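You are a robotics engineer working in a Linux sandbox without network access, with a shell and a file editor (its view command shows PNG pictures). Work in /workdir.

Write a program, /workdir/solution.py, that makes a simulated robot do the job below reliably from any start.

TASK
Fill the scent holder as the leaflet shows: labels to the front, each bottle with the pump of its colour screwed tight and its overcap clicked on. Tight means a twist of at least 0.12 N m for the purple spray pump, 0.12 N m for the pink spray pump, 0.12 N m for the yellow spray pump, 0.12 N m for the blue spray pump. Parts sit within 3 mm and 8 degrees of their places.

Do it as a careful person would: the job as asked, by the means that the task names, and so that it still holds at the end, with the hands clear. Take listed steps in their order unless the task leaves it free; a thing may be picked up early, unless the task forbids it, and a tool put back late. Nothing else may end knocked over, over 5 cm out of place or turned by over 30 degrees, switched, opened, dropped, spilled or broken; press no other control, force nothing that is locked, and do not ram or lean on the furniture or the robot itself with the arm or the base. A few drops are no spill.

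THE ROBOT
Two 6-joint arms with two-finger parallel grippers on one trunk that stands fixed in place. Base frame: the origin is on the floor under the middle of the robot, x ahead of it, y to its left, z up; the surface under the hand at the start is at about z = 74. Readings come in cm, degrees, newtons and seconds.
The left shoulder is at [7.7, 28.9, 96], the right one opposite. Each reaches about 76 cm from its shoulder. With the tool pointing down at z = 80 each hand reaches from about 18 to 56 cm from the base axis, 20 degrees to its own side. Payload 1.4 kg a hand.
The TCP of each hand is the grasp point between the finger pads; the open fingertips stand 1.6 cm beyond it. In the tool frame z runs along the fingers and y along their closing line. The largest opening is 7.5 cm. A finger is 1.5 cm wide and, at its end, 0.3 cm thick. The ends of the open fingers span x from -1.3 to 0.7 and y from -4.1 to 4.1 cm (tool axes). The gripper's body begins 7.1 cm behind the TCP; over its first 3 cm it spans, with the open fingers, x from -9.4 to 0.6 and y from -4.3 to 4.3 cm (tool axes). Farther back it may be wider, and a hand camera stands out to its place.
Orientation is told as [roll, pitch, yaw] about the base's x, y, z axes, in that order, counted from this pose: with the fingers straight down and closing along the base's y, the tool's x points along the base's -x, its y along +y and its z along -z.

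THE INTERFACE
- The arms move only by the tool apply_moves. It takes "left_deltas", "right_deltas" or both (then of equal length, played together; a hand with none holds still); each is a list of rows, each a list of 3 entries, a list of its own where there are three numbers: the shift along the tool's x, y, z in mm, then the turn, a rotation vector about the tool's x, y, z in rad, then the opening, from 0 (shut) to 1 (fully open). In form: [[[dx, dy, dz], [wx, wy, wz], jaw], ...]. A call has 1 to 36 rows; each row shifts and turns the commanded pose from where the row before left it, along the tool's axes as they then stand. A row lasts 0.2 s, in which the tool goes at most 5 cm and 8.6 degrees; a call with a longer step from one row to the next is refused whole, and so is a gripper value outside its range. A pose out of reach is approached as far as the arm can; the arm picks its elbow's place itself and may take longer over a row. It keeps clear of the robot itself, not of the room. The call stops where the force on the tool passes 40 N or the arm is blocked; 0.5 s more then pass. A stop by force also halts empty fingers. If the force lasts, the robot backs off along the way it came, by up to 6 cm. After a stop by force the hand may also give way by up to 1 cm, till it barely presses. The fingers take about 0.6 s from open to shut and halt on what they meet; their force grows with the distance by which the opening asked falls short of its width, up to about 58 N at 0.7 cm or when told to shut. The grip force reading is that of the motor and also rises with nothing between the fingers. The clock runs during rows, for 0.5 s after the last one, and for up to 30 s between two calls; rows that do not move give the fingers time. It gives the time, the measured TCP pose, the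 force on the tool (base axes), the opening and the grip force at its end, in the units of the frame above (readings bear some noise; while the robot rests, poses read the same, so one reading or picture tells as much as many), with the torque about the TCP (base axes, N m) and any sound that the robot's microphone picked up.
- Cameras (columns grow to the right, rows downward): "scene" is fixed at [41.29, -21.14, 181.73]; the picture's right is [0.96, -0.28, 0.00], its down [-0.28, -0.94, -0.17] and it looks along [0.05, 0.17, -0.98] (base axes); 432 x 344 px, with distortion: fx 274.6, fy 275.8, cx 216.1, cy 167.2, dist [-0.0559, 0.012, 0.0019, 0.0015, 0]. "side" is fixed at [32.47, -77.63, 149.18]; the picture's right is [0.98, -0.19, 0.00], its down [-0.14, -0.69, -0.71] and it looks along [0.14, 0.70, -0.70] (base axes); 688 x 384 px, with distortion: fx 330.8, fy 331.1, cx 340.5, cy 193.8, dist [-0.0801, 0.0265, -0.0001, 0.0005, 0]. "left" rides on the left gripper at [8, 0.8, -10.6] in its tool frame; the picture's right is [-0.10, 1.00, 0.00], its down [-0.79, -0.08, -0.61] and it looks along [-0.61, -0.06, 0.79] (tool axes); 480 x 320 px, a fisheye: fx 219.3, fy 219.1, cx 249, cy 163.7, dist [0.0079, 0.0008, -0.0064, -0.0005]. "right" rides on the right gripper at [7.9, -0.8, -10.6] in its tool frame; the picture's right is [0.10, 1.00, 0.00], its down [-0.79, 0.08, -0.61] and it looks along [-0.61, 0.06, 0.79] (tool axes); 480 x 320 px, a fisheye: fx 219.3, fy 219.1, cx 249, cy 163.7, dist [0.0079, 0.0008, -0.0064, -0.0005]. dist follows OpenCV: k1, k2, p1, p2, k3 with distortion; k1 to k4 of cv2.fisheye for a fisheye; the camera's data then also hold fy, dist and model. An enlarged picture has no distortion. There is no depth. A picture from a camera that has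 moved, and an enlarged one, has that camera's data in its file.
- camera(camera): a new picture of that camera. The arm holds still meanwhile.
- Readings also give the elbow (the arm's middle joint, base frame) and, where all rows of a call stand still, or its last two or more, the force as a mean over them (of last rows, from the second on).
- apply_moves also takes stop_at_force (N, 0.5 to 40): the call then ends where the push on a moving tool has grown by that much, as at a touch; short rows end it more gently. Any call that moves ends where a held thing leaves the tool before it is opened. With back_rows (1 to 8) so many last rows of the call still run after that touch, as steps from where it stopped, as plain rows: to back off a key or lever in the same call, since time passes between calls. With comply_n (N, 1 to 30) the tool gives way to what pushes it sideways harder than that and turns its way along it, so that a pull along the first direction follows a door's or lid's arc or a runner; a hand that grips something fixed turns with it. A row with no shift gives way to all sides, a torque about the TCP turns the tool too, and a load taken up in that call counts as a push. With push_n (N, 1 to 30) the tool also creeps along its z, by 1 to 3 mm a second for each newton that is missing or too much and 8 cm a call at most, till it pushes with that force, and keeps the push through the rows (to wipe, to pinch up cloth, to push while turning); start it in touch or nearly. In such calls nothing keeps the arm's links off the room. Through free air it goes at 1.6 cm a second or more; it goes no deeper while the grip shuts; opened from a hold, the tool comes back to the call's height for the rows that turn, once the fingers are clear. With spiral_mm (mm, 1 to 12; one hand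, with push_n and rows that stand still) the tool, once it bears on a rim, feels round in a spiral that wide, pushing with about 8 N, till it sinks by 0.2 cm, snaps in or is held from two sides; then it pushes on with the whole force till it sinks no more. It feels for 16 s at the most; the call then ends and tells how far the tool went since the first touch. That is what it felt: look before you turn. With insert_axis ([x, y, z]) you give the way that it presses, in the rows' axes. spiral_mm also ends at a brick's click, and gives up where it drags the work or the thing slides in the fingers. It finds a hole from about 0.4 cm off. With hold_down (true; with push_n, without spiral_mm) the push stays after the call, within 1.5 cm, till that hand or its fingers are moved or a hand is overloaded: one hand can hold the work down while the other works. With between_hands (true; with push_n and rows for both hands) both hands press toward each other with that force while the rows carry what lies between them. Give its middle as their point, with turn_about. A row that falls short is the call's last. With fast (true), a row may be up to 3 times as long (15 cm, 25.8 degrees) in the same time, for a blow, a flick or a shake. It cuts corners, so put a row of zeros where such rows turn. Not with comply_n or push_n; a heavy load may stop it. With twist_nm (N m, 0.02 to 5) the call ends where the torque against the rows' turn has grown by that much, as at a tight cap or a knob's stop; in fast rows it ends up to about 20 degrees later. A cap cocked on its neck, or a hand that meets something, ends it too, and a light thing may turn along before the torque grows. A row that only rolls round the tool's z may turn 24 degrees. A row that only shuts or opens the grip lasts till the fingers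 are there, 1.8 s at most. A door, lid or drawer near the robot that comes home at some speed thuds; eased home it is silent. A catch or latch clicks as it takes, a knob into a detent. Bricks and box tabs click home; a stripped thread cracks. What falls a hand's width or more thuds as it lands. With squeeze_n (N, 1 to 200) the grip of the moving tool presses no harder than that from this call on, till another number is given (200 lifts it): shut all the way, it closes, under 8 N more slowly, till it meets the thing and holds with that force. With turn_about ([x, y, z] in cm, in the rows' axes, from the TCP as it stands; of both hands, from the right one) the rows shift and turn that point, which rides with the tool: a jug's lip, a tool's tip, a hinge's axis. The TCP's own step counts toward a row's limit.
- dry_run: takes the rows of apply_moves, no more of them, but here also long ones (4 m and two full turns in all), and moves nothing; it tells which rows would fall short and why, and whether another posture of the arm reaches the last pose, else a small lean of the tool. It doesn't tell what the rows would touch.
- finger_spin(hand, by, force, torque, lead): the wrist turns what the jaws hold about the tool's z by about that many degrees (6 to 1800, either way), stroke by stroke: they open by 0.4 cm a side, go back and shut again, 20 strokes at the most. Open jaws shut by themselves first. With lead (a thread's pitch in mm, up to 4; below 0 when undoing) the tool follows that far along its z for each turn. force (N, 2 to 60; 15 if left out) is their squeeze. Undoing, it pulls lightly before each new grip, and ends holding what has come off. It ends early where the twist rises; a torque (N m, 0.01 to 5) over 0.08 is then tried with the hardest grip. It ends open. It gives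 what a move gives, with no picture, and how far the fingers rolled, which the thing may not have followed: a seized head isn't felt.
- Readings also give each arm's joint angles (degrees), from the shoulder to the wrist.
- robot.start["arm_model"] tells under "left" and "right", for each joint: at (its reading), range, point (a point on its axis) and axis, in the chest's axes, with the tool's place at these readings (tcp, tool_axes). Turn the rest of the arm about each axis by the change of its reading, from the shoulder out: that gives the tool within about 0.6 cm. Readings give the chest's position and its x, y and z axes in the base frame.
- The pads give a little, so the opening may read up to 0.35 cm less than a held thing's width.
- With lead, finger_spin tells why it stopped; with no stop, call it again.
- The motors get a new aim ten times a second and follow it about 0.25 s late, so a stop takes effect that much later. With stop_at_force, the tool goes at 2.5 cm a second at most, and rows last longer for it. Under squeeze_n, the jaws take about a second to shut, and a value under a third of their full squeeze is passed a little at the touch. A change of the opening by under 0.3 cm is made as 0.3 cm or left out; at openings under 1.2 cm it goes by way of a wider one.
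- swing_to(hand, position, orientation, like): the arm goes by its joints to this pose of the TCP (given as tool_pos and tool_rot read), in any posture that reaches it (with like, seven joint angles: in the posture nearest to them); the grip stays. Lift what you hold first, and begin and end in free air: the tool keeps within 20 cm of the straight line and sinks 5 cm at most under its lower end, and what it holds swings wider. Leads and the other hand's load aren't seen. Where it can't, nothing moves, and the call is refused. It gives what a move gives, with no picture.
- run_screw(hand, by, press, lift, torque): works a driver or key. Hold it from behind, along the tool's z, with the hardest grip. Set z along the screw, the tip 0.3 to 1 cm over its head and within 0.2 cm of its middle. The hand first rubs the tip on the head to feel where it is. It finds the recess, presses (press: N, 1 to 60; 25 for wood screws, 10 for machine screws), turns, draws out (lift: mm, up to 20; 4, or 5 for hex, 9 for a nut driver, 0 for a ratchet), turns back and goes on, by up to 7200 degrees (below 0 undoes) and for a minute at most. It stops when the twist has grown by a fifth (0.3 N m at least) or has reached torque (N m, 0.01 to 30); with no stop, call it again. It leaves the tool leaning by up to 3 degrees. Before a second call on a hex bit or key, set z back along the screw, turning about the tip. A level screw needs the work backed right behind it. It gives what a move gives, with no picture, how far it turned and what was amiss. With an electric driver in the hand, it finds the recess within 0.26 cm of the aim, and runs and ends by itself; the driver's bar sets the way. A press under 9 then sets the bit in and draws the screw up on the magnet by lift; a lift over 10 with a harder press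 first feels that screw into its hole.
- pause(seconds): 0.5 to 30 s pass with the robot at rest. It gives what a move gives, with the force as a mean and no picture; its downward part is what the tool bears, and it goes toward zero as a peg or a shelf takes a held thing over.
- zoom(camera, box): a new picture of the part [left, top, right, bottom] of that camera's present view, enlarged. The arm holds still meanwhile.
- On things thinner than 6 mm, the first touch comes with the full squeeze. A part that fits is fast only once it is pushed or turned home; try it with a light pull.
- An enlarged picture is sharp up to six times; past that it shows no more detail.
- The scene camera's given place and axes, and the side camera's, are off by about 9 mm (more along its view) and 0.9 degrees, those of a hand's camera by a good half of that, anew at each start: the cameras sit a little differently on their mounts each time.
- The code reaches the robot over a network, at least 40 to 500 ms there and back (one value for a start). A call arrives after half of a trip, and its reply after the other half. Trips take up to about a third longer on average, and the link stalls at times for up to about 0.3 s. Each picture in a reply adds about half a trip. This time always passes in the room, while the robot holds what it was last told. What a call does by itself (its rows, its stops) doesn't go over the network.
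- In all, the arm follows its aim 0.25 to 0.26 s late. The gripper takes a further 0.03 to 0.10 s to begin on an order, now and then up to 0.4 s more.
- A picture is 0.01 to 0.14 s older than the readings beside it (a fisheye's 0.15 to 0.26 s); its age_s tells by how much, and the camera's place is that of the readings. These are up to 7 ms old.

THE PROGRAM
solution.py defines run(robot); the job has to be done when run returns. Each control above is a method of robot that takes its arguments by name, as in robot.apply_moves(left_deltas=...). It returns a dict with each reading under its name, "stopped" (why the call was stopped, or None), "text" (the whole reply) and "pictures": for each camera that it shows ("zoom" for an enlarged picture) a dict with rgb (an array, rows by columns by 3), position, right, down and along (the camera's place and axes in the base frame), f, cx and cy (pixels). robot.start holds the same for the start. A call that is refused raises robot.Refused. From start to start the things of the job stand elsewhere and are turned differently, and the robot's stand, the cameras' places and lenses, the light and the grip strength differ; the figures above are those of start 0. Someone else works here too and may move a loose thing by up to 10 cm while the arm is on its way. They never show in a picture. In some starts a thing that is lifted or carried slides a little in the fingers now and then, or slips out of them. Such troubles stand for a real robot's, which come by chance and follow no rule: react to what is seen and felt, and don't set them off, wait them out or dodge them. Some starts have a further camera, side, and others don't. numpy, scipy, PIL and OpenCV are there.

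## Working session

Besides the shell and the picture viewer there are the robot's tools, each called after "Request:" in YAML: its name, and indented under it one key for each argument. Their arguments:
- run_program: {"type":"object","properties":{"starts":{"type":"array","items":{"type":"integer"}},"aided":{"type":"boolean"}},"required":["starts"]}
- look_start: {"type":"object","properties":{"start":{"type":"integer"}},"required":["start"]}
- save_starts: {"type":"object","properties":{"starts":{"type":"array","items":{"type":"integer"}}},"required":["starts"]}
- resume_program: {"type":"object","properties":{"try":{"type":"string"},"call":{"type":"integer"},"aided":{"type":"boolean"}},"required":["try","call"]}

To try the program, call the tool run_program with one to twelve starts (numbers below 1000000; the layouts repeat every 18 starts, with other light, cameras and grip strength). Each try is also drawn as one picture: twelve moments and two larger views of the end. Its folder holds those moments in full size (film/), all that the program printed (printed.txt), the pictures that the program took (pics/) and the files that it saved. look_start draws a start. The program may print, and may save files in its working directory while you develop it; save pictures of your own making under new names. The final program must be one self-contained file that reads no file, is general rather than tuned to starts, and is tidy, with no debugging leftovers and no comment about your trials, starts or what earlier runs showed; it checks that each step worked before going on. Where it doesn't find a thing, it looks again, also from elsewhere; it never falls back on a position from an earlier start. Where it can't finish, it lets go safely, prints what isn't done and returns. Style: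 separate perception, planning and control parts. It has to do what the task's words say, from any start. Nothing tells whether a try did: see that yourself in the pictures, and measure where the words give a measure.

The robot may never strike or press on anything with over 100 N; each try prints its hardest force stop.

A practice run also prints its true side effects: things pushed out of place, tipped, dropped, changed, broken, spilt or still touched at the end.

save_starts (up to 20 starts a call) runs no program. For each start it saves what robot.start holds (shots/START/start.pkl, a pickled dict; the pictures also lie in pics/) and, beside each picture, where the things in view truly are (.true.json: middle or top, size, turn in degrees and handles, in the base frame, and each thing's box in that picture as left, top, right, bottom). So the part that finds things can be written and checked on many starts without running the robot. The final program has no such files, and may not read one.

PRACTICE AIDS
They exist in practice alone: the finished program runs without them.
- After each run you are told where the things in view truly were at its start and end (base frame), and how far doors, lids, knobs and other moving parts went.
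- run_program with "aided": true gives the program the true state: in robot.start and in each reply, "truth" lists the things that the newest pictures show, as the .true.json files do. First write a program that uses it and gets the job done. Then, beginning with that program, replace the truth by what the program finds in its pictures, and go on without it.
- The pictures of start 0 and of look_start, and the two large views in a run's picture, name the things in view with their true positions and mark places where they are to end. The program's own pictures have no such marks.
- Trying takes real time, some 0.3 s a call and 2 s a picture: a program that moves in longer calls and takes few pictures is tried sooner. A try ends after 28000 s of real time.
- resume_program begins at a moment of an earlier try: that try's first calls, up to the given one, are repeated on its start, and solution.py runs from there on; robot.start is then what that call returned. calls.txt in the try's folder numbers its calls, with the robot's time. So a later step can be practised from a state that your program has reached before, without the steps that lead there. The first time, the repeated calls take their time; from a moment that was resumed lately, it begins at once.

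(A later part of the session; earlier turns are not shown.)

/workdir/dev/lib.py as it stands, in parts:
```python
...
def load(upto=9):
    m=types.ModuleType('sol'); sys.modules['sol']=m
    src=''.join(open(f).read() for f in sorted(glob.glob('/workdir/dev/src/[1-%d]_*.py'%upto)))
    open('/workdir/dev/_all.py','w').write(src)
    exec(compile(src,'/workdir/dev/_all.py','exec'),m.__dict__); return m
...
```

```bash
cd /workdir/dev && cat src/4_control.py
```

```text
# ======================================================================================
# Control
# ======================================================================================

class Arm:
    """Moves one arm. Each joint is aimed past its goal by as much as friction holds it back.

    A joint cannot creep: it sticks, then jumps. Steps below a degree are therefore made by
    a short pulse of its aim, of which it follows the share YIELD beyond a dead zone.
    """

    FRICTION = np.radians([0.45, 1.65, 1.1, 0.85, 0.85, 0.8])
    MOST_BIAS = np.radians([0.6, 1.5, 1.5, 1.1, 0.9, 0.9])
    STIFFNESS = np.array([80, 80, 80, 10, 10, 10])
    STILL, PLAY, LONGEST_TAP, MOST_SLACK = np.radians([0.06, 0.2, 0.9, 3.5])
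    YIELD = 0.42
    ALL, SHOULDER, WRIST = np.array([[1] * 6, [0, 1, 0, 0, 0, 0], [0, 0, 0, 1, 1, 0]])
    SIDEWAYS = np.array([0.25, 0, 0, 1, 1, 1])
    TAPPED_TOGETHER = np.array([[0, 1, 0, 0, 0, 1], [0, 0, 1, 0, 1, 0], [1, 0, 0, 1, 0, 0]])

    def __init__(self, robot, hand, model):
        self.robot, self.hand, self.model, self.chain = robot, hand, model, model.chain
        self.sounds = []
        self.note(robot.start)
        self.aim, self.drive, self.aim_known = self.q.copy(), self.q.copy(), False
        self.bias, self.band, self.dead = np.zeros(6), self.FRICTION.copy(), 1.55 * self.FRICTION
        self.sense = np.zeros(6)
        self.jaw = FULL_OPENING

    def note(self, reading):
        """Takes over a reply; the tool's place refines the coarser joint readings."""
        self.reading = reading
        q = np.radians(np.array(reading[self.hand + "_joint angles"])[Chain.MOVING])
        place = self.chain.forward(q)[0][0, :3, 3]
        slopes = self.chain.jacobian(q, place)[:3]
        miss = np.array(reading[self.hand + "_tool_pos"]) - place
        self.q = q + slopes.T @ np.linalg.solve(slopes @ slopes.T + 400 * np.eye(3), miss)
        self.width = reading[self.hand + "_gripper_width"]
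        self.force = np.array(reading[self.hand + "_wrist_force"])
        self.torque = np.array(reading[self.hand + "_ft_torque"])
        if reading.get("heard"):
            self.sounds.append(str(reading["heard"]))

    @property
    def tool(self):
        return self.model.tool(self.q)

    @property
    def camera(self):
        return self.tool @ self.model.mount

    @property
    def fingers(self):
        return Body(finger_shape(round(self.width, 1)), self.tool)

    @property
    def twist(self):
        """The torque against a clockwise turn about the vertical, as the last joint feels it."""
        along = read_pose(self.reading, self.hand)[:3, 2]
        return self.torque @ along / along[2]

    def heard(self, *words):
        return any(word in sound for sound in self.sounds for word in words)

    def regain_aim(self):
        """In free air: starts afresh if the aim is unknown or far from where the arm rests."""
        if not self.aim_known or abs(self.aim - self.q).max() > self.MOST_SLACK:
            self.swing(self.q)

    def swing(self, q):
        """Goes to these joint angles by an absolute command, so the aim is known again."""
        T = self.chain.forward(q)[0][0]
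        angles = Rotation.from_matrix(T[:3, :3] @ TOOL_DOWN).as_euler("xyz", degrees=True)
        self.note(ask(self.robot, "swing_to", hand=self.hand, position=T[:3, 3].tolist(),
                      orientation=angles.tolist(), like=np.insert(np.degrees(q), 2, 0).tolist()))
        self.aim, self.aim_known = q.copy(), True
        self.bias[:], self.sense[:] = 0, 0

    def send(self, aims, **options):
        """Plays joint aims as rows of tool steps."""
        low, high = self.chain.limits
        aims = np.clip(aims, low + 0.01, high - 0.01)
        poses = self.chain.forward(np.vstack([self.aim, aims]))[0]
        rows, last = [], poses[0]
        for target in poses[1:]:
            step = to_twist(inverse(last) @ target)
            parts = int(max(np.linalg.norm(step[:3]) / 4.8, np.linalg.norm(step[3:]) / 0.145)) + 1
            spin = Rotation.from_rotvec(-np.outer(np.arange(parts), step[3:] / parts))
            rows += [[move.tolist(), (step[3:] / parts).tolist(), self.jaw / FULL_OPENING]
                     for move in spin.apply(10 * step[:3] / parts)]
            last = target
        for first in range(0, len(rows), 36):
            options[self.hand + "_deltas"] = rows[first:first + 36]
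            self.note(ask(self.robot, "apply_moves", **options))
            if self.reading["stopped"]:
                self.aim, self.aim_known = self.q + self.bias, False
                raise Setback(f"the {self.hand} arm was stopped: {self.reading['stopped']}")
            if "out of reach" in self.reading["text"]:
                self.swing(self.q)
                raise Setback(f"the {self.hand} arm fell short of a pose")
        self.aim = aims[-1]

    def set_jaw(self, opening, squeeze=None):
        self.jaw = opening
        options = {} if squeeze is None else {"squeeze_n": squeeze}
        self.send([self.aim] * (2 if squeeze is None else 4), **options)

    def follow_joints(self, goals):
        """Drives the joints through these angles; at the end they ease off, lest they creep."""
        goals = np.array(goals)
        for k in range(len(goals) - 2, -1, -1):
            goals[k] = np.clip(goals[k + 1], goals[k] - self.PLAY, goals[k] + self.PLAY)
        aims, q, slack = [], self.q, self.aim - self.q
        for goal in goals:
            moving = abs(goal - q) > self.STILL
            sense = np.sign(goal - q)
            slack = np.where(moving, self.bias + sense * self.band, slack)
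            self.sense = np.where(moving, sense, self.sense)
            q = np.where(moving, goal, q)
            aims.append(q + slack)
        self.drive = aims[-1]
        eased = q + self.bias + np.clip(slack - self.bias, -0.4 * self.band, 0.4 * self.band)
        self.send(aims + [self.drive] * 3 + [eased])

    def follow(self, poses):
        goals = self.model.joints(poses)
        if np.isnan(goals).any():
            raise Setback(f"a pose is out of the {self.hand} arm's reach")
        self.follow_joints(goals)

    def rebias(self, change, before, driven):
        """Changes the aims at rest; a joint that crept unbidden was aimed off to that side."""
        crept = (self.q - before) * np.logical_not(driven)
        crept = (crept + 0.3 * self.FRICTION * np.sign(crept)) * (abs(crept) > 2.5 * self.STILL)
        self.bias = np.clip(self.bias + change - crept, -self.MOST_BIAS, self.MOST_BIAS)

    def learn(self, before, old_sense, driven=True):
        """Joints that have just moved freely show where their friction lets go."""
        moved = (self.q - before) * self.sense > self.STILL
        excess = (self.drive - self.q - self.bias) * self.sense - self.band
        excess = np.where(driven & (moved | (excess > 0)), excess, 0)
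        excess = np.clip(excess, -0.6 * self.FRICTION, self.FRICTION)
        widen = np.clip(self.band + excess / 2 * (old_sense == -self.sense),
                        0.5 * self.FRICTION, 1.5 * self.FRICTION) - self.band
        self.band += widen
        self.rebias((excess - widen) * self.sense, before, driven)

    def move(self, goal, step=1.5, leg=10.0):
        """Goes straight to a pose through free air; each leg makes up for the one before."""
        for target in line(self.tool, goal, leg):
            before, old_sense = self.q, self.sense
            self.follow(line(self.tool, target, step))
            self.learn(before, old_sense)

    def rise(self, height, step=1.0, leg=10.0):
        """Goes straight up by this much, or as far as the arm reaches."""
        way = line(self.tool, shift(z=height) @ self.tool, 0.5)
        reached = way[self.chain.spare_reach(self.model.joints(way)) > 0.05]
        if len(reached):
            self.move(reached[-1], step, leg)

    def tap(self, step):
        """Makes a small step of the joints by pulses, and learns their dead zones from it."""
        before, rest, sense = self.q, self.q + self.bias, np.sign(step)
        pulses = (sense * self.dead + step / self.YIELD) * self.TAPPED_TOGETHER
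        self.send([rest, *(aim for pulse in pulses if pulse.any() for aim in (rest + pulse, rest)),
                   rest + step])
        lack = (step - self.q + before) * sense / self.YIELD
        lack = np.where(abs(self.q - before) < self.STILL, np.maximum(lack, 0.3 * self.FRICTION), lack)
        lack = 0.35 * np.clip(lack, -self.FRICTION, self.FRICTION) * abs(sense)
        self.rebias(lack * sense, before, sense)
        self.dead = np.clip(self.dead + lack, self.FRICTION, 2.4 * self.FRICTION)
        self.sense = self.sense * (sense == 0)

    def miss(self, goal, point):
        """What the tool lacks to the goal: the shift of a point in its frame, and the turn."""
        tool = self.tool
        return np.r_[apply(goal, point) - apply(tool, point),
                     Rotation.from_matrix(goal[:3, :3] @ tool[:3, :3].T).as_rotvec()]

    def height(self, goal, point):
        """How far the point still stands above its goal."""
        return -self.miss(goal, point)[2]

    def slopes(self, point):
        return self.chain.jacobian(self.q, apply(self.tool, point))

    def joint_step(self, miss, slopes, least, joints=ALL):
        """The step that makes up for a miss, without the joints that would hardly move."""
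        for _ in range(3):
            usable = slopes * joints
            step = joints * np.linalg.solve(usable.T @ usable + 2 * np.eye(6), usable.T @ miss)
            joints = joints * (abs(step) > least)
        return step * (joints > 0)

    def correct(self, weights, miss, point, joints=ALL):
        """One step against a weighted miss. Tells whether any joint was worth moving."""
        slopes = weights @ self.slopes(point)
        step = self.joint_step(weights @ miss, slopes, 0.02 / (np.linalg.norm(slopes, axis=0) + 1e-6),
                               joints)
        if abs(step).max() > self.LONGEST_TAP:
            before, old_sense = self.q, self.sense
            step *= abs(step) > 0.25 * self.FRICTION
            self.follow_joints([self.q + step])
            self.learn(before, old_sense, step != 0)
        elif step.any():
            self.tap(step)
        return step.any()

    def settle(self, goal, point=(0, 0, PAD), within=0.1, tries=6, height=1.0, dip=np.inf):
        """Corrects until the point is this near its goal; after some tries, less will do.

        A point that has got `dip` below its goal is left there.
        """
        weights = np.diag([1, 1, height, 7, 7, 7])
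        for enough in [within] * tries + [0.4] * 4 + [0.8]:
            miss = self.miss(goal, point)
            left = np.linalg.norm((weights @ miss).reshape(2, 3), axis=1).max()
            if left < enough or miss[2] > dip or not self.correct(weights, miss, point):
                return
        raise Setback(f"the {self.hand} hand does not get to its pose")

    def line_up(self, goal, point, radius=0.0, within=0.04, tries=8):
        """Brings the point, sideways, onto the arc on which the shoulder lowers it to its goal.

        The yaw counts by as much as it shifts a corner at this radius.
        """
        for attempt in range(tries + 1):
            if self.height(goal, point) < -PAST:
                return
            if self.height(goal, point) < 0.2:
                self.hoist(shift(z=0.3) @ goal, point)
            miss, slopes = self.miss(goal, point), self.slopes(point)
            weights = np.diag([1, 1, 0, 0, 0, radius])
            weights[:2, 2] = -slopes[:2, 1] / slopes[2, 1]
            if (np.linalg.norm(weights @ miss) < within or attempt == tries
                    or not self.correct(weights, miss, point, self.SIDEWAYS)):
                return

    def plunge(self, goal, point, lag=1.1, sense=1):
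        """Lowers the point by the shoulder alone until it catches. Returns the height left.

        It has caught when it trails its aim by `lag` more than it did on setting off.
        """
        rest, slope = self.q + self.bias, -self.slopes(point)[2, 1]
        left = asked = start = sense * self.height(goal, point)
        trailing = None
        while left > 0.05 and left - asked < lag + (1.0 if trailing is None else trailing):
            asked = min(asked, left) - 0.35
            self.send([rest + sense * self.SHOULDER * ((start - asked) / slope + self.band)] * 4)
            left = sense * self.height(goal, point)
            if trailing is None and start - left > 0.15:
                trailing = np.clip(left - asked, -0.2, 1.0)
        return left

    def hoist(self, goal, point):
        self.plunge(goal, point, 2.0, -1)
        self.send([self.q + self.bias])

    def sink(self, goal, point, step=0.45, lag=1.0):
        """Goes straight down in short steps until it catches. Returns the height left."""
        weights = np.diag([1, 1, 1, 7, 7, 7])
        height = asked = start = self.height(goal, point)
        while height > 0.1 and height - asked < lag + 0.8 * (start - height < 0.2):
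            asked = min(asked, height) - step
            self.follow_joints([self.q + self.joint_step(
                weights @ self.miss(shift(z=asked) @ goal, point), weights @ self.slopes(point),
                0.15 * self.FRICTION)])
            height = self.height(goal, point)
        return height

    def press(self, point, forces, done, give=0.9):
        """Presses down at a point of the tool, ever harder, until `done` says so."""
        rest, start = self.q + self.bias + self.SHOULDER * self.band, self.tool
        slopes = self.slopes(point)
        per_newton = -slopes[2] / 100 / self.STIFFNESS
        for force in forces:
            self.send([rest + force * per_newton] * 4)
            miss = self.miss(start, point)
            if done() or np.linalg.norm(miss[:2]) > give or miss[2] > 1.5 * give:
                break
            rest += 1.2 * self.joint_step(miss[:2], slopes[:2], 0, self.WRIST)
        self.send([self.q + self.bias + share * force * per_newton for share in (0.7, 0.4, 0.2, 0)])
```

```bash
cd /workdir && for s in 36 39 40 44 47 53; do echo "== $s"; grep -E "SETBACK|STOP|EXC|FAILED|DROP" runs/041_start$s/log.txt | grep -v "test drop" | cut -c1-170; done
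```

```text
== 36
[375 735s] DROP purple pump xyz [ 49.52 -41.62  93.61] yaw 94.9 lean 1.0
[648 1272s] DROP pink pump xyz [ 53.39 -16.63  95.54] yaw 83.0 lean 0.3
[850 1596s] SETBACK the right arm fell short of a pose ['insert', 'release', 'set_jaw', 'send']
[1135 2192s] DROP blue pump xyz [ 52.88 -32.58  92.91] yaw 97.5 lean 0.6
[1355 2656s] DROP purple cap xyz [ 53.22 -23.48  89.46] yaw 25.6 lean 0.5
[1466 2850s] DROP pink cap xyz [ 44.28 -41.17  86.46] yaw -3.4 lean 0.5
[1574 3023s] DROP yellow cap xyz [ 49.16 -16.84  95.14] yaw -19.2 lean 0.4
[1591 3048s] SETBACK no hand can bring the yellow cap to its place ['work', 'install', 'carry', 'transfer']
[1592 3056s] FAILED yellow cap ['no hand can bring the yellow cap to its place']
[1614 3098s] DROP blue cap xyz [ 39.19 -26.59  89.08] yaw -38.5 lean 0.2
[1720 3256s] SETBACK no hand can bring the yellow cap to its place ['work', 'install', 'carry', 'transfer']
[1721 3263s] FAILED yellow cap ['no hand can bring the yellow cap to its place']
[1735 3278s] SETBACK no hand can bring the yellow cap to its place ['work', 'install', 'carry', 'transfer']
[1737 3288s] FAILED yellow cap ['no hand can bring the yellow cap to its place']
[1751 3302s] SETBACK no hand can bring the yellow cap to its place ['work', 'install', 'carry', 'transfer']
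[1752 3310s] FAILED yellow cap ['no hand can bring the yellow cap to its place']
== 39
[382 848s] DROP purple pump xyz [ 49.17 -23.85  98.19] yaw 121.5 lean 0.2
[438 998s] SETBACK the purple pump is not where it was ['install', 'carry', 'pick', 'locate']
[657 1531s] DROP pink pump xyz [ 55.28 -29.88  91.53] yaw 94.9 lean 0.7
[675 1566s] SETBACK the pink pump is not in its place ['spot', 'spot_mounted', '<lambda>', 'sight_stack']
[692 1602s] SETBACK the right hand finds no free way ['carry', 'pick', 'travel', 'route']
[706 1631s] SETBACK the pink pump is not in its place ['spot', 'spot_mounted', '<lambda>', 'sight_stack']
[1100 2543s] DROP blue pump xyz [ 51.5  -23.68  93.58] yaw 90.5 lean 0.7
[1149 2650s] SETBACK the blue pump does not sit in the fingers as it should ['install', 'carry', 'set_down', 'check_hold']
[1152 2654s] SETBACK the blue pump does not sit in the fingers as it should ['work', 'install', 'recover', 'check_hold']
[1155 2657s] SETBACK the blue pump does not sit in the fingers as it should ['work', 'install', 'recover', 'check_hold']
[1158 2660s] SETBACK the blue pump does not sit in the fingers as it should ['work', 'install', 'recover', 'check_hold']
[1230 2847s] FAILED blue pump ['the blue pump does not sit in the fingers as it should']
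[1244 2868s] SETBACK the blue pump is not in its place ['spot', 'spot_mounted', '<lambda>', 'sight_stack']
[1417 3294s] DROP purple cap xyz [ 43.36 -30.29  87.08] yaw -11.5 lean 0.1
[1524 3521s] DROP pink cap xyz [ 37.82 -42.16  81.34] yaw 6.1 lean 0.5
[1657 3780s] DROP yellow cap xyz [ 36.75 -16.23  83.21] yaw 1.0 lean 0.1
[1765 3996s] DROP blue cap xyz [ 45.91 -28.27  87.34] yaw -9.6 lean 0.7
== 40
[294 548s] DROP purple pump xyz [ 58.12 -24.25 100.3 ] yaw 98.5 lean 0.6
[313 580s] SETBACK no hand can bring the purple pump to its place ['work', 'install', 'carry', 'transfer']
[315 590s] FAILED purple pump ['no hand can bring the purple pump to its place']
[495 986s] DROP yellow pump xyz [ 57.41 -28.18  97.31] yaw 119.9 lean 0.2
[512 1014s] SETBACK no hand can bring the yellow pump to its place ['work', 'install', 'carry', 'transfer']
[514 1025s] FAILED yellow pump ['no hand can bring the yellow pump to its place']
[537 1072s] DROP blue pump xyz [ 51.22 -19.15  93.74] yaw 113.4 lean 1.0
[573 1144s] SETBACK swing_to was refused: it found no way there; nothing moved ['follow', 'follow_joints', 'send', 'swing']
[578 1154s] SETBACK the right arm fell short of a pose ['travel', 'follow', 'follow_joints', 'send']
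[582 1162s] SETBACK the right arm fell short of a pose ['travel', 'follow', 'follow_joints', 'send']
[586 1171s] SETBACK the right arm fell short of a pose ['travel', 'follow', 'follow_joints', 'send']
[1054 2134s] SETBACK no hand can bring the yellow pump to its place ['work', 'install', 'carry', 'transfer']
[1056 2144s] FAILED yellow pump ['no hand can bring the yellow pump to its place']
[1070 2163s] SETBACK no hand can bring the yellow pump to its place ['work', 'install', 'carry', 'transfer']
[1071 2171s] FAILED yellow pump ['no hand can bring the yellow pump to its place']
[1085 2188s] SETBACK no hand can bring the yellow pump to its place ['work', 'install', 'carry', 'transfer']
[1086 2196s] FAILED yellow pump ['no hand can bring the yellow pump to its place']
[1108 2242s] DROP purple cap xyz [ 48.13 -18.65  90.08] yaw -8.5 lean 0.3
[1289 2568s] DROP pink cap xyz [ 36.08 -42.15  83.45] yaw 14.5 lean 1.1
[1411 2795s] DROP blue cap xyz [ 37.6  -29.26  84.09] yaw 28.8 lean 1.5
[1438 2836s] SETBACK the blue cap is not where it was ['install', 'carry', 'pick', 'locate']
[1590 3103s] SETBACK the left arm fell short of a pose ['cover', 'release', 'set_jaw', 'send']
== 44
[59 108s] SETBACK no hand can bring the purple bottle to its place ['work', 'install', 'carry', 'transfer']
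[60 116s] FAILED purple bottle ['no hand can bring the purple bottle to its place']
[402 775s] DROP purple pump xyz [47.52 -8.1  95.89] yaw 108.7 lean 0.5
[519 982s] SETBACK the purple pump has tilted in the fingers ['install', 'carry', 'insert', 'feed']
[844 1648s] DROP yellow pump xyz [ 48.94 -15.62  95.74] yaw 79.9 lean 0.3
[882 1715s] SETBACK the right hand does not get to its pose ['install', 'carry', 'pick', 'settle']
[922 1783s] SETBACK the right hand does not get to its pose ['install', 'carry', 'pick', 'settle']
[962 1851s] SETBACK the right hand does not get to its pose ['install', 'carry', 'pick', 'settle']
[1234 2355s] DROP blue pump xyz [ 51.81 -17.34  93.64] yaw 73.1 lean 0.2
[1371 2583s] SETBACK the left arm fell short of a pose ['insert', 'release', 'set_jaw', 'send']
[1490 2850s] DROP purple cap xyz [ 36.75 -21.33  84.24] yaw 5.2 lean 1.0
[1592 3034s] DROP pink cap xyz [ 42.81 -21.37  90.02] yaw -25.3 lean 0.7
[1739 3307s] DROP yellow cap xyz [41.27 -1.93 90.43] yaw -33.6 lean 0.6
[1760 3336s] SETBACK the yellow cap is not where it was ['install', 'carry', 'inspect', 'locate']
[1781 3370s] SETBACK the yellow cap is not where it was ['install', 'carry', 'inspect', 'locate']
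[1798 3395s] SETBACK the yellow cap is not where it was ['install', 'carry', 'inspect', 'locate']
[1819 3428s] SETBACK the yellow cap is not where it was ['install', 'carry', 'inspect', 'locate']
[1839 3471s] SETBACK the yellow cap is not in its place ['spot', 'spot_mounted', '<lambda>', 'sight_stack']
[1851 3508s] SETBACK the yellow cap is not where it was ['install', 'carry', 'inspect', 'locate']
[1853 3518s] FAILED yellow cap ['the yellow cap is not where it was']
[1879 3568s] DROP blue cap xyz [ 41.46 -27.59  84.28] yaw 0.4 lean 1.0
[1982 3719s] SETBACK the yellow cap is not where it was ['install', 'carry', 'inspect', 'locate']
[1999 3748s] SETBACK the yellow cap is not where it was ['install', 'carry', 'inspect', 'locate']
[2020 3781s] SETBACK no hand can bring the yellow cap to its place ['work', 'install', 'carry', 'transfer']
[2022 3791s] FAILED yellow cap ['no hand can bring the yellow cap to its place']
[2041 3820s] SETBACK no hand can bring the yellow cap to its place ['work', 'install', 'carry', 'transfer']
[2043 3830s] FAILED yellow cap ['no hand can bring the yellow cap to its place']
[2063 3853s] SETBACK the yellow cap is not where it was ['install', 'carry', 'inspect', 'locate']
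[2080 3878s] SETBACK the yellow cap is not where it was ['install', 'carry', 'inspect', 'locate']
[2097 3902s] SETBACK the yellow cap is not where it was ['install', 'carry', 'inspect', 'locate']
[2114 3926s] SETBACK the yellow cap is not where it was ['install', 'carry', 'inspect', 'locate']
[2135 3959s] SETBACK no hand can bring the yellow cap to its place ['work', 'install', 'carry', 'transfer']
[2137 3968s] FAILED yellow cap ['no hand can bring the yellow cap to its place']
== 47
[356 701s] DROP purple pump xyz [ 53.77 -41.75  90.9 ] yaw 77.8 lean 0.9
[628 1295s] DROP pink pump xyz [ 59.42 -31.22  90.88] yaw 72.0 lean 0.2
[646 1328s] SETBACK no hand can bring the pink pump to its place ['work', 'install', 'carry', 'transfer']
[647 1335s] FAILED pink pump ['no hand can bring the pink pump to its place']
[829 1744s] DROP blue pump xyz [ 57.22 -34.3   91.57] yaw 64.1 lean 0.5
[857 1804s] STOP stopped in row 4 (right hand): the force on the tool passed its limit at 40 N (the readings are from after the stop); the commanded pose is now the measu
[857 1804s] SETBACK the right arm was stopped: stopped in row 4 (right hand): the force on the tool passed its limit at 40 N (the readings are from after the stop); the c
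[876 1838s] SETBACK the blue pump is not in its place ['spot', 'spot_mounted', '<lambda>', 'sight_stack']
[944 2000s] SETBACK the blue pump has tilted in the fingers ['install', 'carry', 'insert', 'feed']
[950 2009s] SETBACK the blue bottle is not in its pocket ['sight', 'sight_axis', '<lambda>', 'sight_stack']
[966 2054s] FAILED blue pump ['the blue bottle is not in its pocket']
[980 2073s] SETBACK no hand can bring the pink pump to its place ['work', 'install', 'carry', 'transfer']
[981 2081s] FAILED pink pump ['no hand can bring the pink pump to its place']
[1236 2611s] SETBACK the right hand finds no free way ['carry', 'set_down', 'travel', 'route']
[1238 2615s] SETBACK the right hand finds no free way ['carry', 'set_down', 'travel', 'route']
[1240 2622s] SETBACK the right hand finds no free way ['carry', 'set_down', 'travel', 'route']
[1242 2628s] SETBACK the right hand finds no free way ['carry', 'set_down', 'travel', 'route']
[1243 2634s] SETBACK the right hand finds no free way ['recover', 'put_away', 'travel', 'route']
[1244 2636s] SETBACK the right hand finds no free way ['recover', 'put_away', 'travel', 'route']
[1244 2636s] SETBACK the right hand finds no free way ['let_go', 'put_away', 'travel', 'route']
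[1244 2636s] SETBACK the right hand finds no free way ['install', 'let_go', 'park', 'route']
[1244 2636s] FAILED pink pump ['the right hand finds no free way']
[1244 2636s] SETBACK the right hand finds no free way ['let_go', 'put_away', 'travel', 'route']
[1244 2636s] SETBACK the right hand finds no free way ['_run_code', 'let_go', 'park', 'route']
== 53
[633 1160s] DROP pink pump xyz [ 54.74 -27.81  93.31] yaw 91.8 lean 0.7
[956 1757s] DROP yellow pump xyz [ 52.91 -25.98  99.16] yaw 87.0 lean 0.6
[1226 2254s] DROP blue pump xyz [ 53.17 -33.23  93.66] yaw 84.2 lean 1.3
[1468 2706s] DROP purple cap xyz [ 39.64 -25.89  88.19] yaw 30.6 lean 0.7
[1611 2950s] DROP pink cap xyz [ 45.88 -30.44  89.61] yaw 9.0 lean 0.6
[1676 3082s] SETBACK the pink cap is not where it was ['install', 'carry', 'pick', 'locate']
[1694 3112s] SETBACK the pink cap is not where it was ['install', 'carry', 'inspect', 'locate']
[1714 3157s] SETBACK the right arm fell short of a pose ['travel', 'follow', 'follow_joints', 'send']
[1734 3206s] SETBACK the right arm fell short of a pose ['travel', 'follow', 'follow_joints', 'send']
[1736 3220s] FAILED pink cap ['the right arm fell short of a pose']
[1759 3265s] DROP yellow cap xyz [ 45.99 -31.95  87.57] yaw 18.3 lean 0.5
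[1961 3621s] DROP blue cap xyz [ 33.8  -38.64  83.32] yaw -19.8 lean 0.1
[2110 3907s] SETBACK swing_to was refused: it found no way there; nothing moved ['follow', 'follow_joints', 'send', 'swing']
[2129 3939s] SETBACK the pink cap is not where it was ['install', 'carry', 'inspect', 'locate']
[2150 3985s] SETBACK the right arm fell short of a pose ['travel', 'follow', 'follow_joints', 'send']
[2170 4032s] SETBACK the right arm fell short of a pose ['travel', 'follow', 'follow_joints', 'send']
[2192 4085s] SETBACK the right arm fell short of a pose ['travel', 'follow', 'follow_joints', 'send']
[2215 4136s] SETBACK the right arm fell short of a pose ['travel', 'follow', 'follow_joints', 'send']
[2217 4138s] SETBACK the right arm fell short of a pose ['park', 'follow', 'follow_joints', 'send']
[2217 4138s] FAILED pink cap ['the right arm fell short of a pose']
[2235 4170s] SETBACK the pink cap is not where it was ['install', 'carry', 'inspect', 'locate']
[2255 4217s] SETBACK swing_to was refused: it found no way there; nothing moved ['follow', 'follow_joints', 'send', 'swing']
[2259 4221s] SETBACK the right arm fell short of a pose ['park', 'follow', 'follow_joints', 'send']
[2262 4224s] SETBACK the right arm fell short of a pose ['park', 'follow', 'follow_joints', 'send']
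[2265 4227s] SETBACK the right arm fell short of a pose ['park', 'follow', 'follow_joints', 'send']
[2267 4229s] SETBACK swing_to was refused: it found no way there; nothing moved ['follow', 'follow_joints', 'send', 'swing']
[2268 4230s] SETBACK swing_to was refused: it found no way there; nothing moved ['follow', 'follow_joints', 'send', 'swing']
[2268 4230s] FAILED pink cap ['swing_to was refused: it found no way there; nothing moved']
[2270 4232s] SETBACK swing_to was refused: it found no way there; nothing moved ['follow', 'follow_joints', 'send', 'swing']
[2272 4235s] SETBACK swing_to was refused: it found no way there; nothing moved ['follow', 'follow_joints', 'send', 'swing']
[2274 4237s] SETBACK swing_to was refused: it found no way there; nothing moved ['follow', 'follow_joints', 'send', 'swing']
[2276 4240s] SETBACK swing_to was refused: it found no way there; nothing moved ['follow', 'follow_joints', 'send', 'swing']
[2278 4242s] SETBACK swing_to was refused: it found no way there; nothing moved ['follow', 'follow_joints', 'send', 'swing']
[2281 4245s] SETBACK the right arm fell short of a pose ['park', 'follow', 'follow_joints', 'send']
[2282 4246s] SETBACK swing_to was refused: it found no way there; nothing moved ['follow', 'follow_joints', 'send', 'swing']
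[2282 4246s] FAILED pink cap ['the right arm fell short of a pose']
[2283 4247s] SETBACK swing_to was refused: it found no way there; nothing moved ['follow', 'follow_joints', 'send', 'swing']
```

```bash
cd /workdir/dev && cat > t60.py <<'EOF'
import pickle,sys,numpy as np
for run in sys.argv[1:]:
    raw=pickle.load(open('/workdir/runs/%s/raw.pkl'%run,'rb')); k=0
    for n,name,a,r in raw:
        if 'out of reach' in r['text']:
            l=[x for x in r['text'].split('\n') if 'reach' in x]
            h='left' if 'left_deltas' in a else 'right'
            print(run,n,name,len(a.get(h+'_deltas',[])),l[0][:420],r[h+'_joint angles'],r[h+'_tool_pos'],r[h+'_tool_rot']); k+=1
            if k>3: break
EOF
python3 t60.py 041_start36 041_start40 041_start44 041_start53; python3 - <<'EOF'
import pickle
s=pickle.load(open('/workdir/shots/0/start.pkl','rb')); print(s['arm_model']['right']['range'])
EOF
```

```text
041_start36 849 apply_moves 2 right hand out of reach, approached as far as the arm can: row 1 (row 1: the arm can't take that pose from this posture; short by 0.0 cm and 3.0 degrees) [52.4, 39.4, 0.0, 101.8, -1.2, 160.0, 53.3] [46.25, -1.31, 86.75] [17.8, -74.0, -42.9]
041_start40 573 apply_moves 35 right hand out of reach, approached as far as the arm can: row 29 (row 29: the arm would meet the robot's body; short by 0.4 cm and 0.0 degrees) [57.7, 25.2, 0.0, 113.3, 41.0, 135.3, 81.6] [31.32, -6.39, 83.28] [-7.8, -44.8, -20.8]
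041_start40 577 apply_moves 30 right hand out of reach, approached as far as the arm can: row 1 (row 1: the arm would meet the robot's body; short by 0.9 cm and 2.0 degrees) [57.6, 25.3, 0.0, 113.4, 40.7, 135.3, 81.8] [31.37, -6.33, 83.23] [-7.4, -44.8, -21.4]
041_start40 581 apply_moves 36 right hand out of reach, approached as far as the arm can: row 1 (row 1: the arm would meet the robot's body; short by 0.7 cm and 2.0 degrees) [57.6, 25.3, 0.0, 113.4, 40.7, 135.3, 81.8] [31.37, -6.34, 83.22] [-7.4, -44.8, -21.4]
041_start40 585 apply_moves 12 right hand out of reach, approached as far as the arm can: row 5 (row 5: the arm would meet the robot's body; short by 1.4 cm and 2.0 degrees) [62.6, 34.9, 0.0, 102.2, 38.1, 135.3, 77.1] [31.75, 0.61, 81.61] [-6.3, -45.1, -13.8]
041_start44 1370 apply_moves 2 left hand out of reach, approached as far as the arm can: row 1 (row 1: the arm can't take that pose from this posture; short by 0.0 cm and 3.0 degrees) [46.9, 35.0, 0.0, 111.4, -32.8, 106.6, 5.6] [47.09, -7.49, 87.14] [3.7, -67.4, -32.9]
041_start53 1713 apply_moves 28 right hand out of reach, approached as far as the arm can: row 15 (row 15: the arm would meet the robot's body; short by 0.3 cm and 1.0 degrees) [72.6, 41.6, 0.0, 89.6, 46.8, 112.3, -91.0] [28.68, 7.66, 83.02] [-1.7, 22.3, 162.9]
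041_start53 1733 apply_moves 30 right hand out of reach, approached as far as the arm can: row 17 (row 17: the arm would meet the robot's body; short by 1.1 cm and 3.0 degrees) [73.5, 42.9, 0.0, 88.1, 48.8, 117.1, -87.7] [29.0, 7.29, 83.56] [-1.3, 27.0, 160.9]
041_start53 2110 apply_moves 30 right hand out of reach, approached as far as the arm can: row 15 (row 15: the arm would meet the robot's body; short by 1.3 cm and 3.0 degrees) [73.0, 40.7, 0.0, 94.9, 47.5, 120.3, -81.3] [28.99, 3.73, 83.24] [-1.6, 30.4, 154.7]
041_start53 2149 apply_moves 31 right hand out of reach, approached as far as the arm can: row 15 (row 15: the arm would meet the robot's body; short by 0.9 cm and 2.0 degrees) [73.3, 42.1, 0.0, 93.6, 49.4, 123.1, -78.8] [29.25, 3.3, 83.44] [-1.3, 33.4, 153.2]
[[-148.0, 173.0], [-88.0, 118.0], [0.0, 0.0], [2.0, 175.0], [-88.0, 88.0], [2.0, 178.0], [-118.0, 118.0]]
```

```bash
cd /workdir && grep -l "fell short" runs/0[23]*/log.txt | head; grep -h "fell short" runs/0[23]*/log.txt | cut -c1-160 | head; grep -n -E "PLAN|settle|pick|go |set_down|held|withdraw|recover" runs/041_start47/log.txt | awk -F'[][ ]' '$2>=1195' | head -40 | cut -c1-190; ls runs/041_start47/ck_*
```

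```text
runs/039_start28/log.txt
[1035 2343s] SETBACK the left arm fell short of a pose ['cover', 'release', 'set_jaw', 'send']
[1035 2343s] TROUBLE purple cap ['the left arm fell short of a pose']
[1072 2413s] DONE purple cap ['the left arm fell short of a pose']
1111:[1201 2528s] go right xyz [ 54.9 -28.4  88.4] head 1 lean 20
1121:[1203 2542s] go right xyz [ 53.5 -25.6  87.2] head -14 lean 30
1124:[1205 2545s] PLAN pink pump xyz [ 62.72 -28.94  75.39] yaw 1.1 lean 91.5 right w0.4 h-5.5 skew 40 xyz [ 67.7 -28.4  76.2] head 0 lean 43 xyz [32.68 -6.39 75.65] yaw 150.0 lean 90.0
1125:[1205 2545s] pick right pink pump right
1126:[1205 2545s] go right xyz [ 67.7 -28.4  80.7] head -33 lean 43
1128:[1212 2566s]     settle [-1.3   0.65 -1.88] -> [ 0.21 -0.09  0.16] 0.23 in 4
1130:[1217 2575s]     settle [ 0.33 -0.08  0.05] -> [ 0.08 -0.11  0.16] 0.16 in 3
1131:[1224 2591s]     settle [-0.72 -0.29 -2.04] -> [ 0.16 -0.06  0.29] 0.34 in 6
1133:[1231 2603s]     settle [ 0.27 -0.6   0.15] -> [ 0.26  0.06 -0.28] 0.39 in 6
1134:[1235 2611s]     held 1 0.41 [-1.3  -0.81  1.04] [  8.   -15.13   0.01] xyz [ 61.87 -25.    77.44] yaw 71.4 lean 81.5
1135:[1236 2611s]     held 4 0.98 [-1.38 -0.86  1.18] [ 5.28 -8.78 -0.12] xyz [ 61.75 -24.9   77.5 ] yaw 55.9 lean 88.4
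1136:[1236 2611s] set_down right xyz [32.7 -6.4 75.6] head 150 lean 90
1137:[1236 2611s] go right xyz [38.  -9.5 81. ] head -30 lean 41
1138:[1236 2611s] SETBACK the right hand finds no free way ['carry', 'set_down', 'travel', 'route']
1141:[1236 2611s] recover pink pump
1142:[1237 2615s] withdraw right
1143:[1238 2615s]     held 1 0.98 [-0.01  0.01  0.  ] [-0.05  0.03  0.03] xyz [ 61.73 -24.92  77.51] yaw 55.8 lean 88.5
1144:[1238 2615s] PLAN pink pump xyz [ 61.73 -24.92  77.51] yaw 55.8 lean 88.5 right w0.4 h-5.5 skew 0 xyz [ 65.8 -27.7  76.7] head 142 lean 133 xyz [31.44  6.56 75.65] yaw -45.0 lean 90.0
1145:[1238 2615s] set_down right xyz [31.4  6.6 75.6] head -45 lean 90
1146:[1238 2615s] go right xyz [27.1 11.  81. ] head 135 lean 41
1147:[1238 2615s] SETBACK the right hand finds no free way ['carry', 'set_down', 'travel', 'route']
1150:[1238 2615s] recover pink pump
1151:[1239 2622s] withdraw right
1152:[1240 2622s]     held 1 0.98 [-0.01  0.01  0.  ] [-0.14 -0.01  0.02] xyz [ 61.73 -24.96  77.5 ] yaw 55.9 lean 88.5
1153:[1240 2622s] PLAN pink pump xyz [ 61.73 -24.96  77.5 ] yaw 55.9 lean 88.5 right w0.4 h-5.5 skew 0 xyz [ 65.8 -27.7  76.7] head 142 lean 133 xyz [32.56  0.56 75.65] yaw -135.0 lean 90.0
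1154:[1240 2622s] set_down right xyz [32.6  0.6 75.6] head -135 lean 90
1155:[1240 2622s] go right xyz [37.   4.9 81. ] head 45 lean 41
1156:[1240 2622s] SETBACK the right hand finds no free way ['carry', 'set_down', 'travel', 'route']
1159:[1240 2622s] recover pink pump
1160:[1241 2628s] withdraw right
1161:[1242 2628s]     held 1 0.98 [-0.01  0.02 -0.  ] [-0.15  0.03  0.02] xyz [ 61.72 -24.98  77.51] yaw 55.8 lean 88.5
1162:[1242 2628s] PLAN pink pump xyz [ 61.72 -24.98  77.51] yaw 55.8 lean 88.5 right w0.4 h-5.5 skew 0 xyz [ 65.8 -27.8  76.7] head 142 lean 133 xyz [37.56 12.56 75.65] yaw -135.0 lean 90.0
1163:[1242 2628s] set_down right xyz [37.6 12.6 75.6] head -135 lean 90
1164:[1242 2628s] go right xyz [42.  16.9 81. ] head 45 lean 41
1165:[1242 2628s] SETBACK the right hand finds no free way ['carry', 'set_down', 'travel', 'route']
1168:[1242 2628s] recover pink pump
1169:[1243 2634s] withdraw right
1171:[1243 2634s] go right xyz [32.   6.  86.6] head 54 lean 35
1172:[1243 2634s] SETBACK the right hand finds no free way ['recover', 'put_away', 'travel', 'route']
1175:[1243 2634s] recover pink pump
runs/041_start47/ck_0056_cal.b64
runs/041_start47/ck_0115_purplebottle.b64
runs/041_start47/ck_0170_pinkbottle.b64
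runs/041_start47/ck_0228_yellowbottle.b64
runs/041_start47/ck_0332_bluebottle.b64
runs/041_start47/ck_0358_rec.b64
runs/041_start47/ck_0602_purplepump.b64
runs/041_start47/ck_0630_rec.b64
runs/041_start47/ck_0647_pinkpump.b64
runs/041_start47/ck_0806_yellowpump.b64
runs/041_start47/ck_0831_rec.b64
runs/041_start47/ck_0857_rec.b64
runs/041_start47/ck_0944_rec.b64
runs/041_start47/ck_0950_rec.b64
runs/041_start47/ck_0966_bluepump.b64
runs/041_start47/ck_0966_rec.b64
runs/041_start47/ck_0981_pinkpump.b64
runs/041_start47/ck_0981_rec.b64
runs/041_start47/ck_1189_bluepump.b64
runs/041_start47/ck_1189_rec.b64
runs/041_start47/ck_1236_rec.b64
runs/041_start47/ck_1238_rec.b64
runs/041_start47/ck_1240_rec.b64
runs/041_start47/ck_1242_rec.b64
runs/041_start47/ck_1243_rec.b64
runs/041_start47/ck_1244_pinkpump.b64
```

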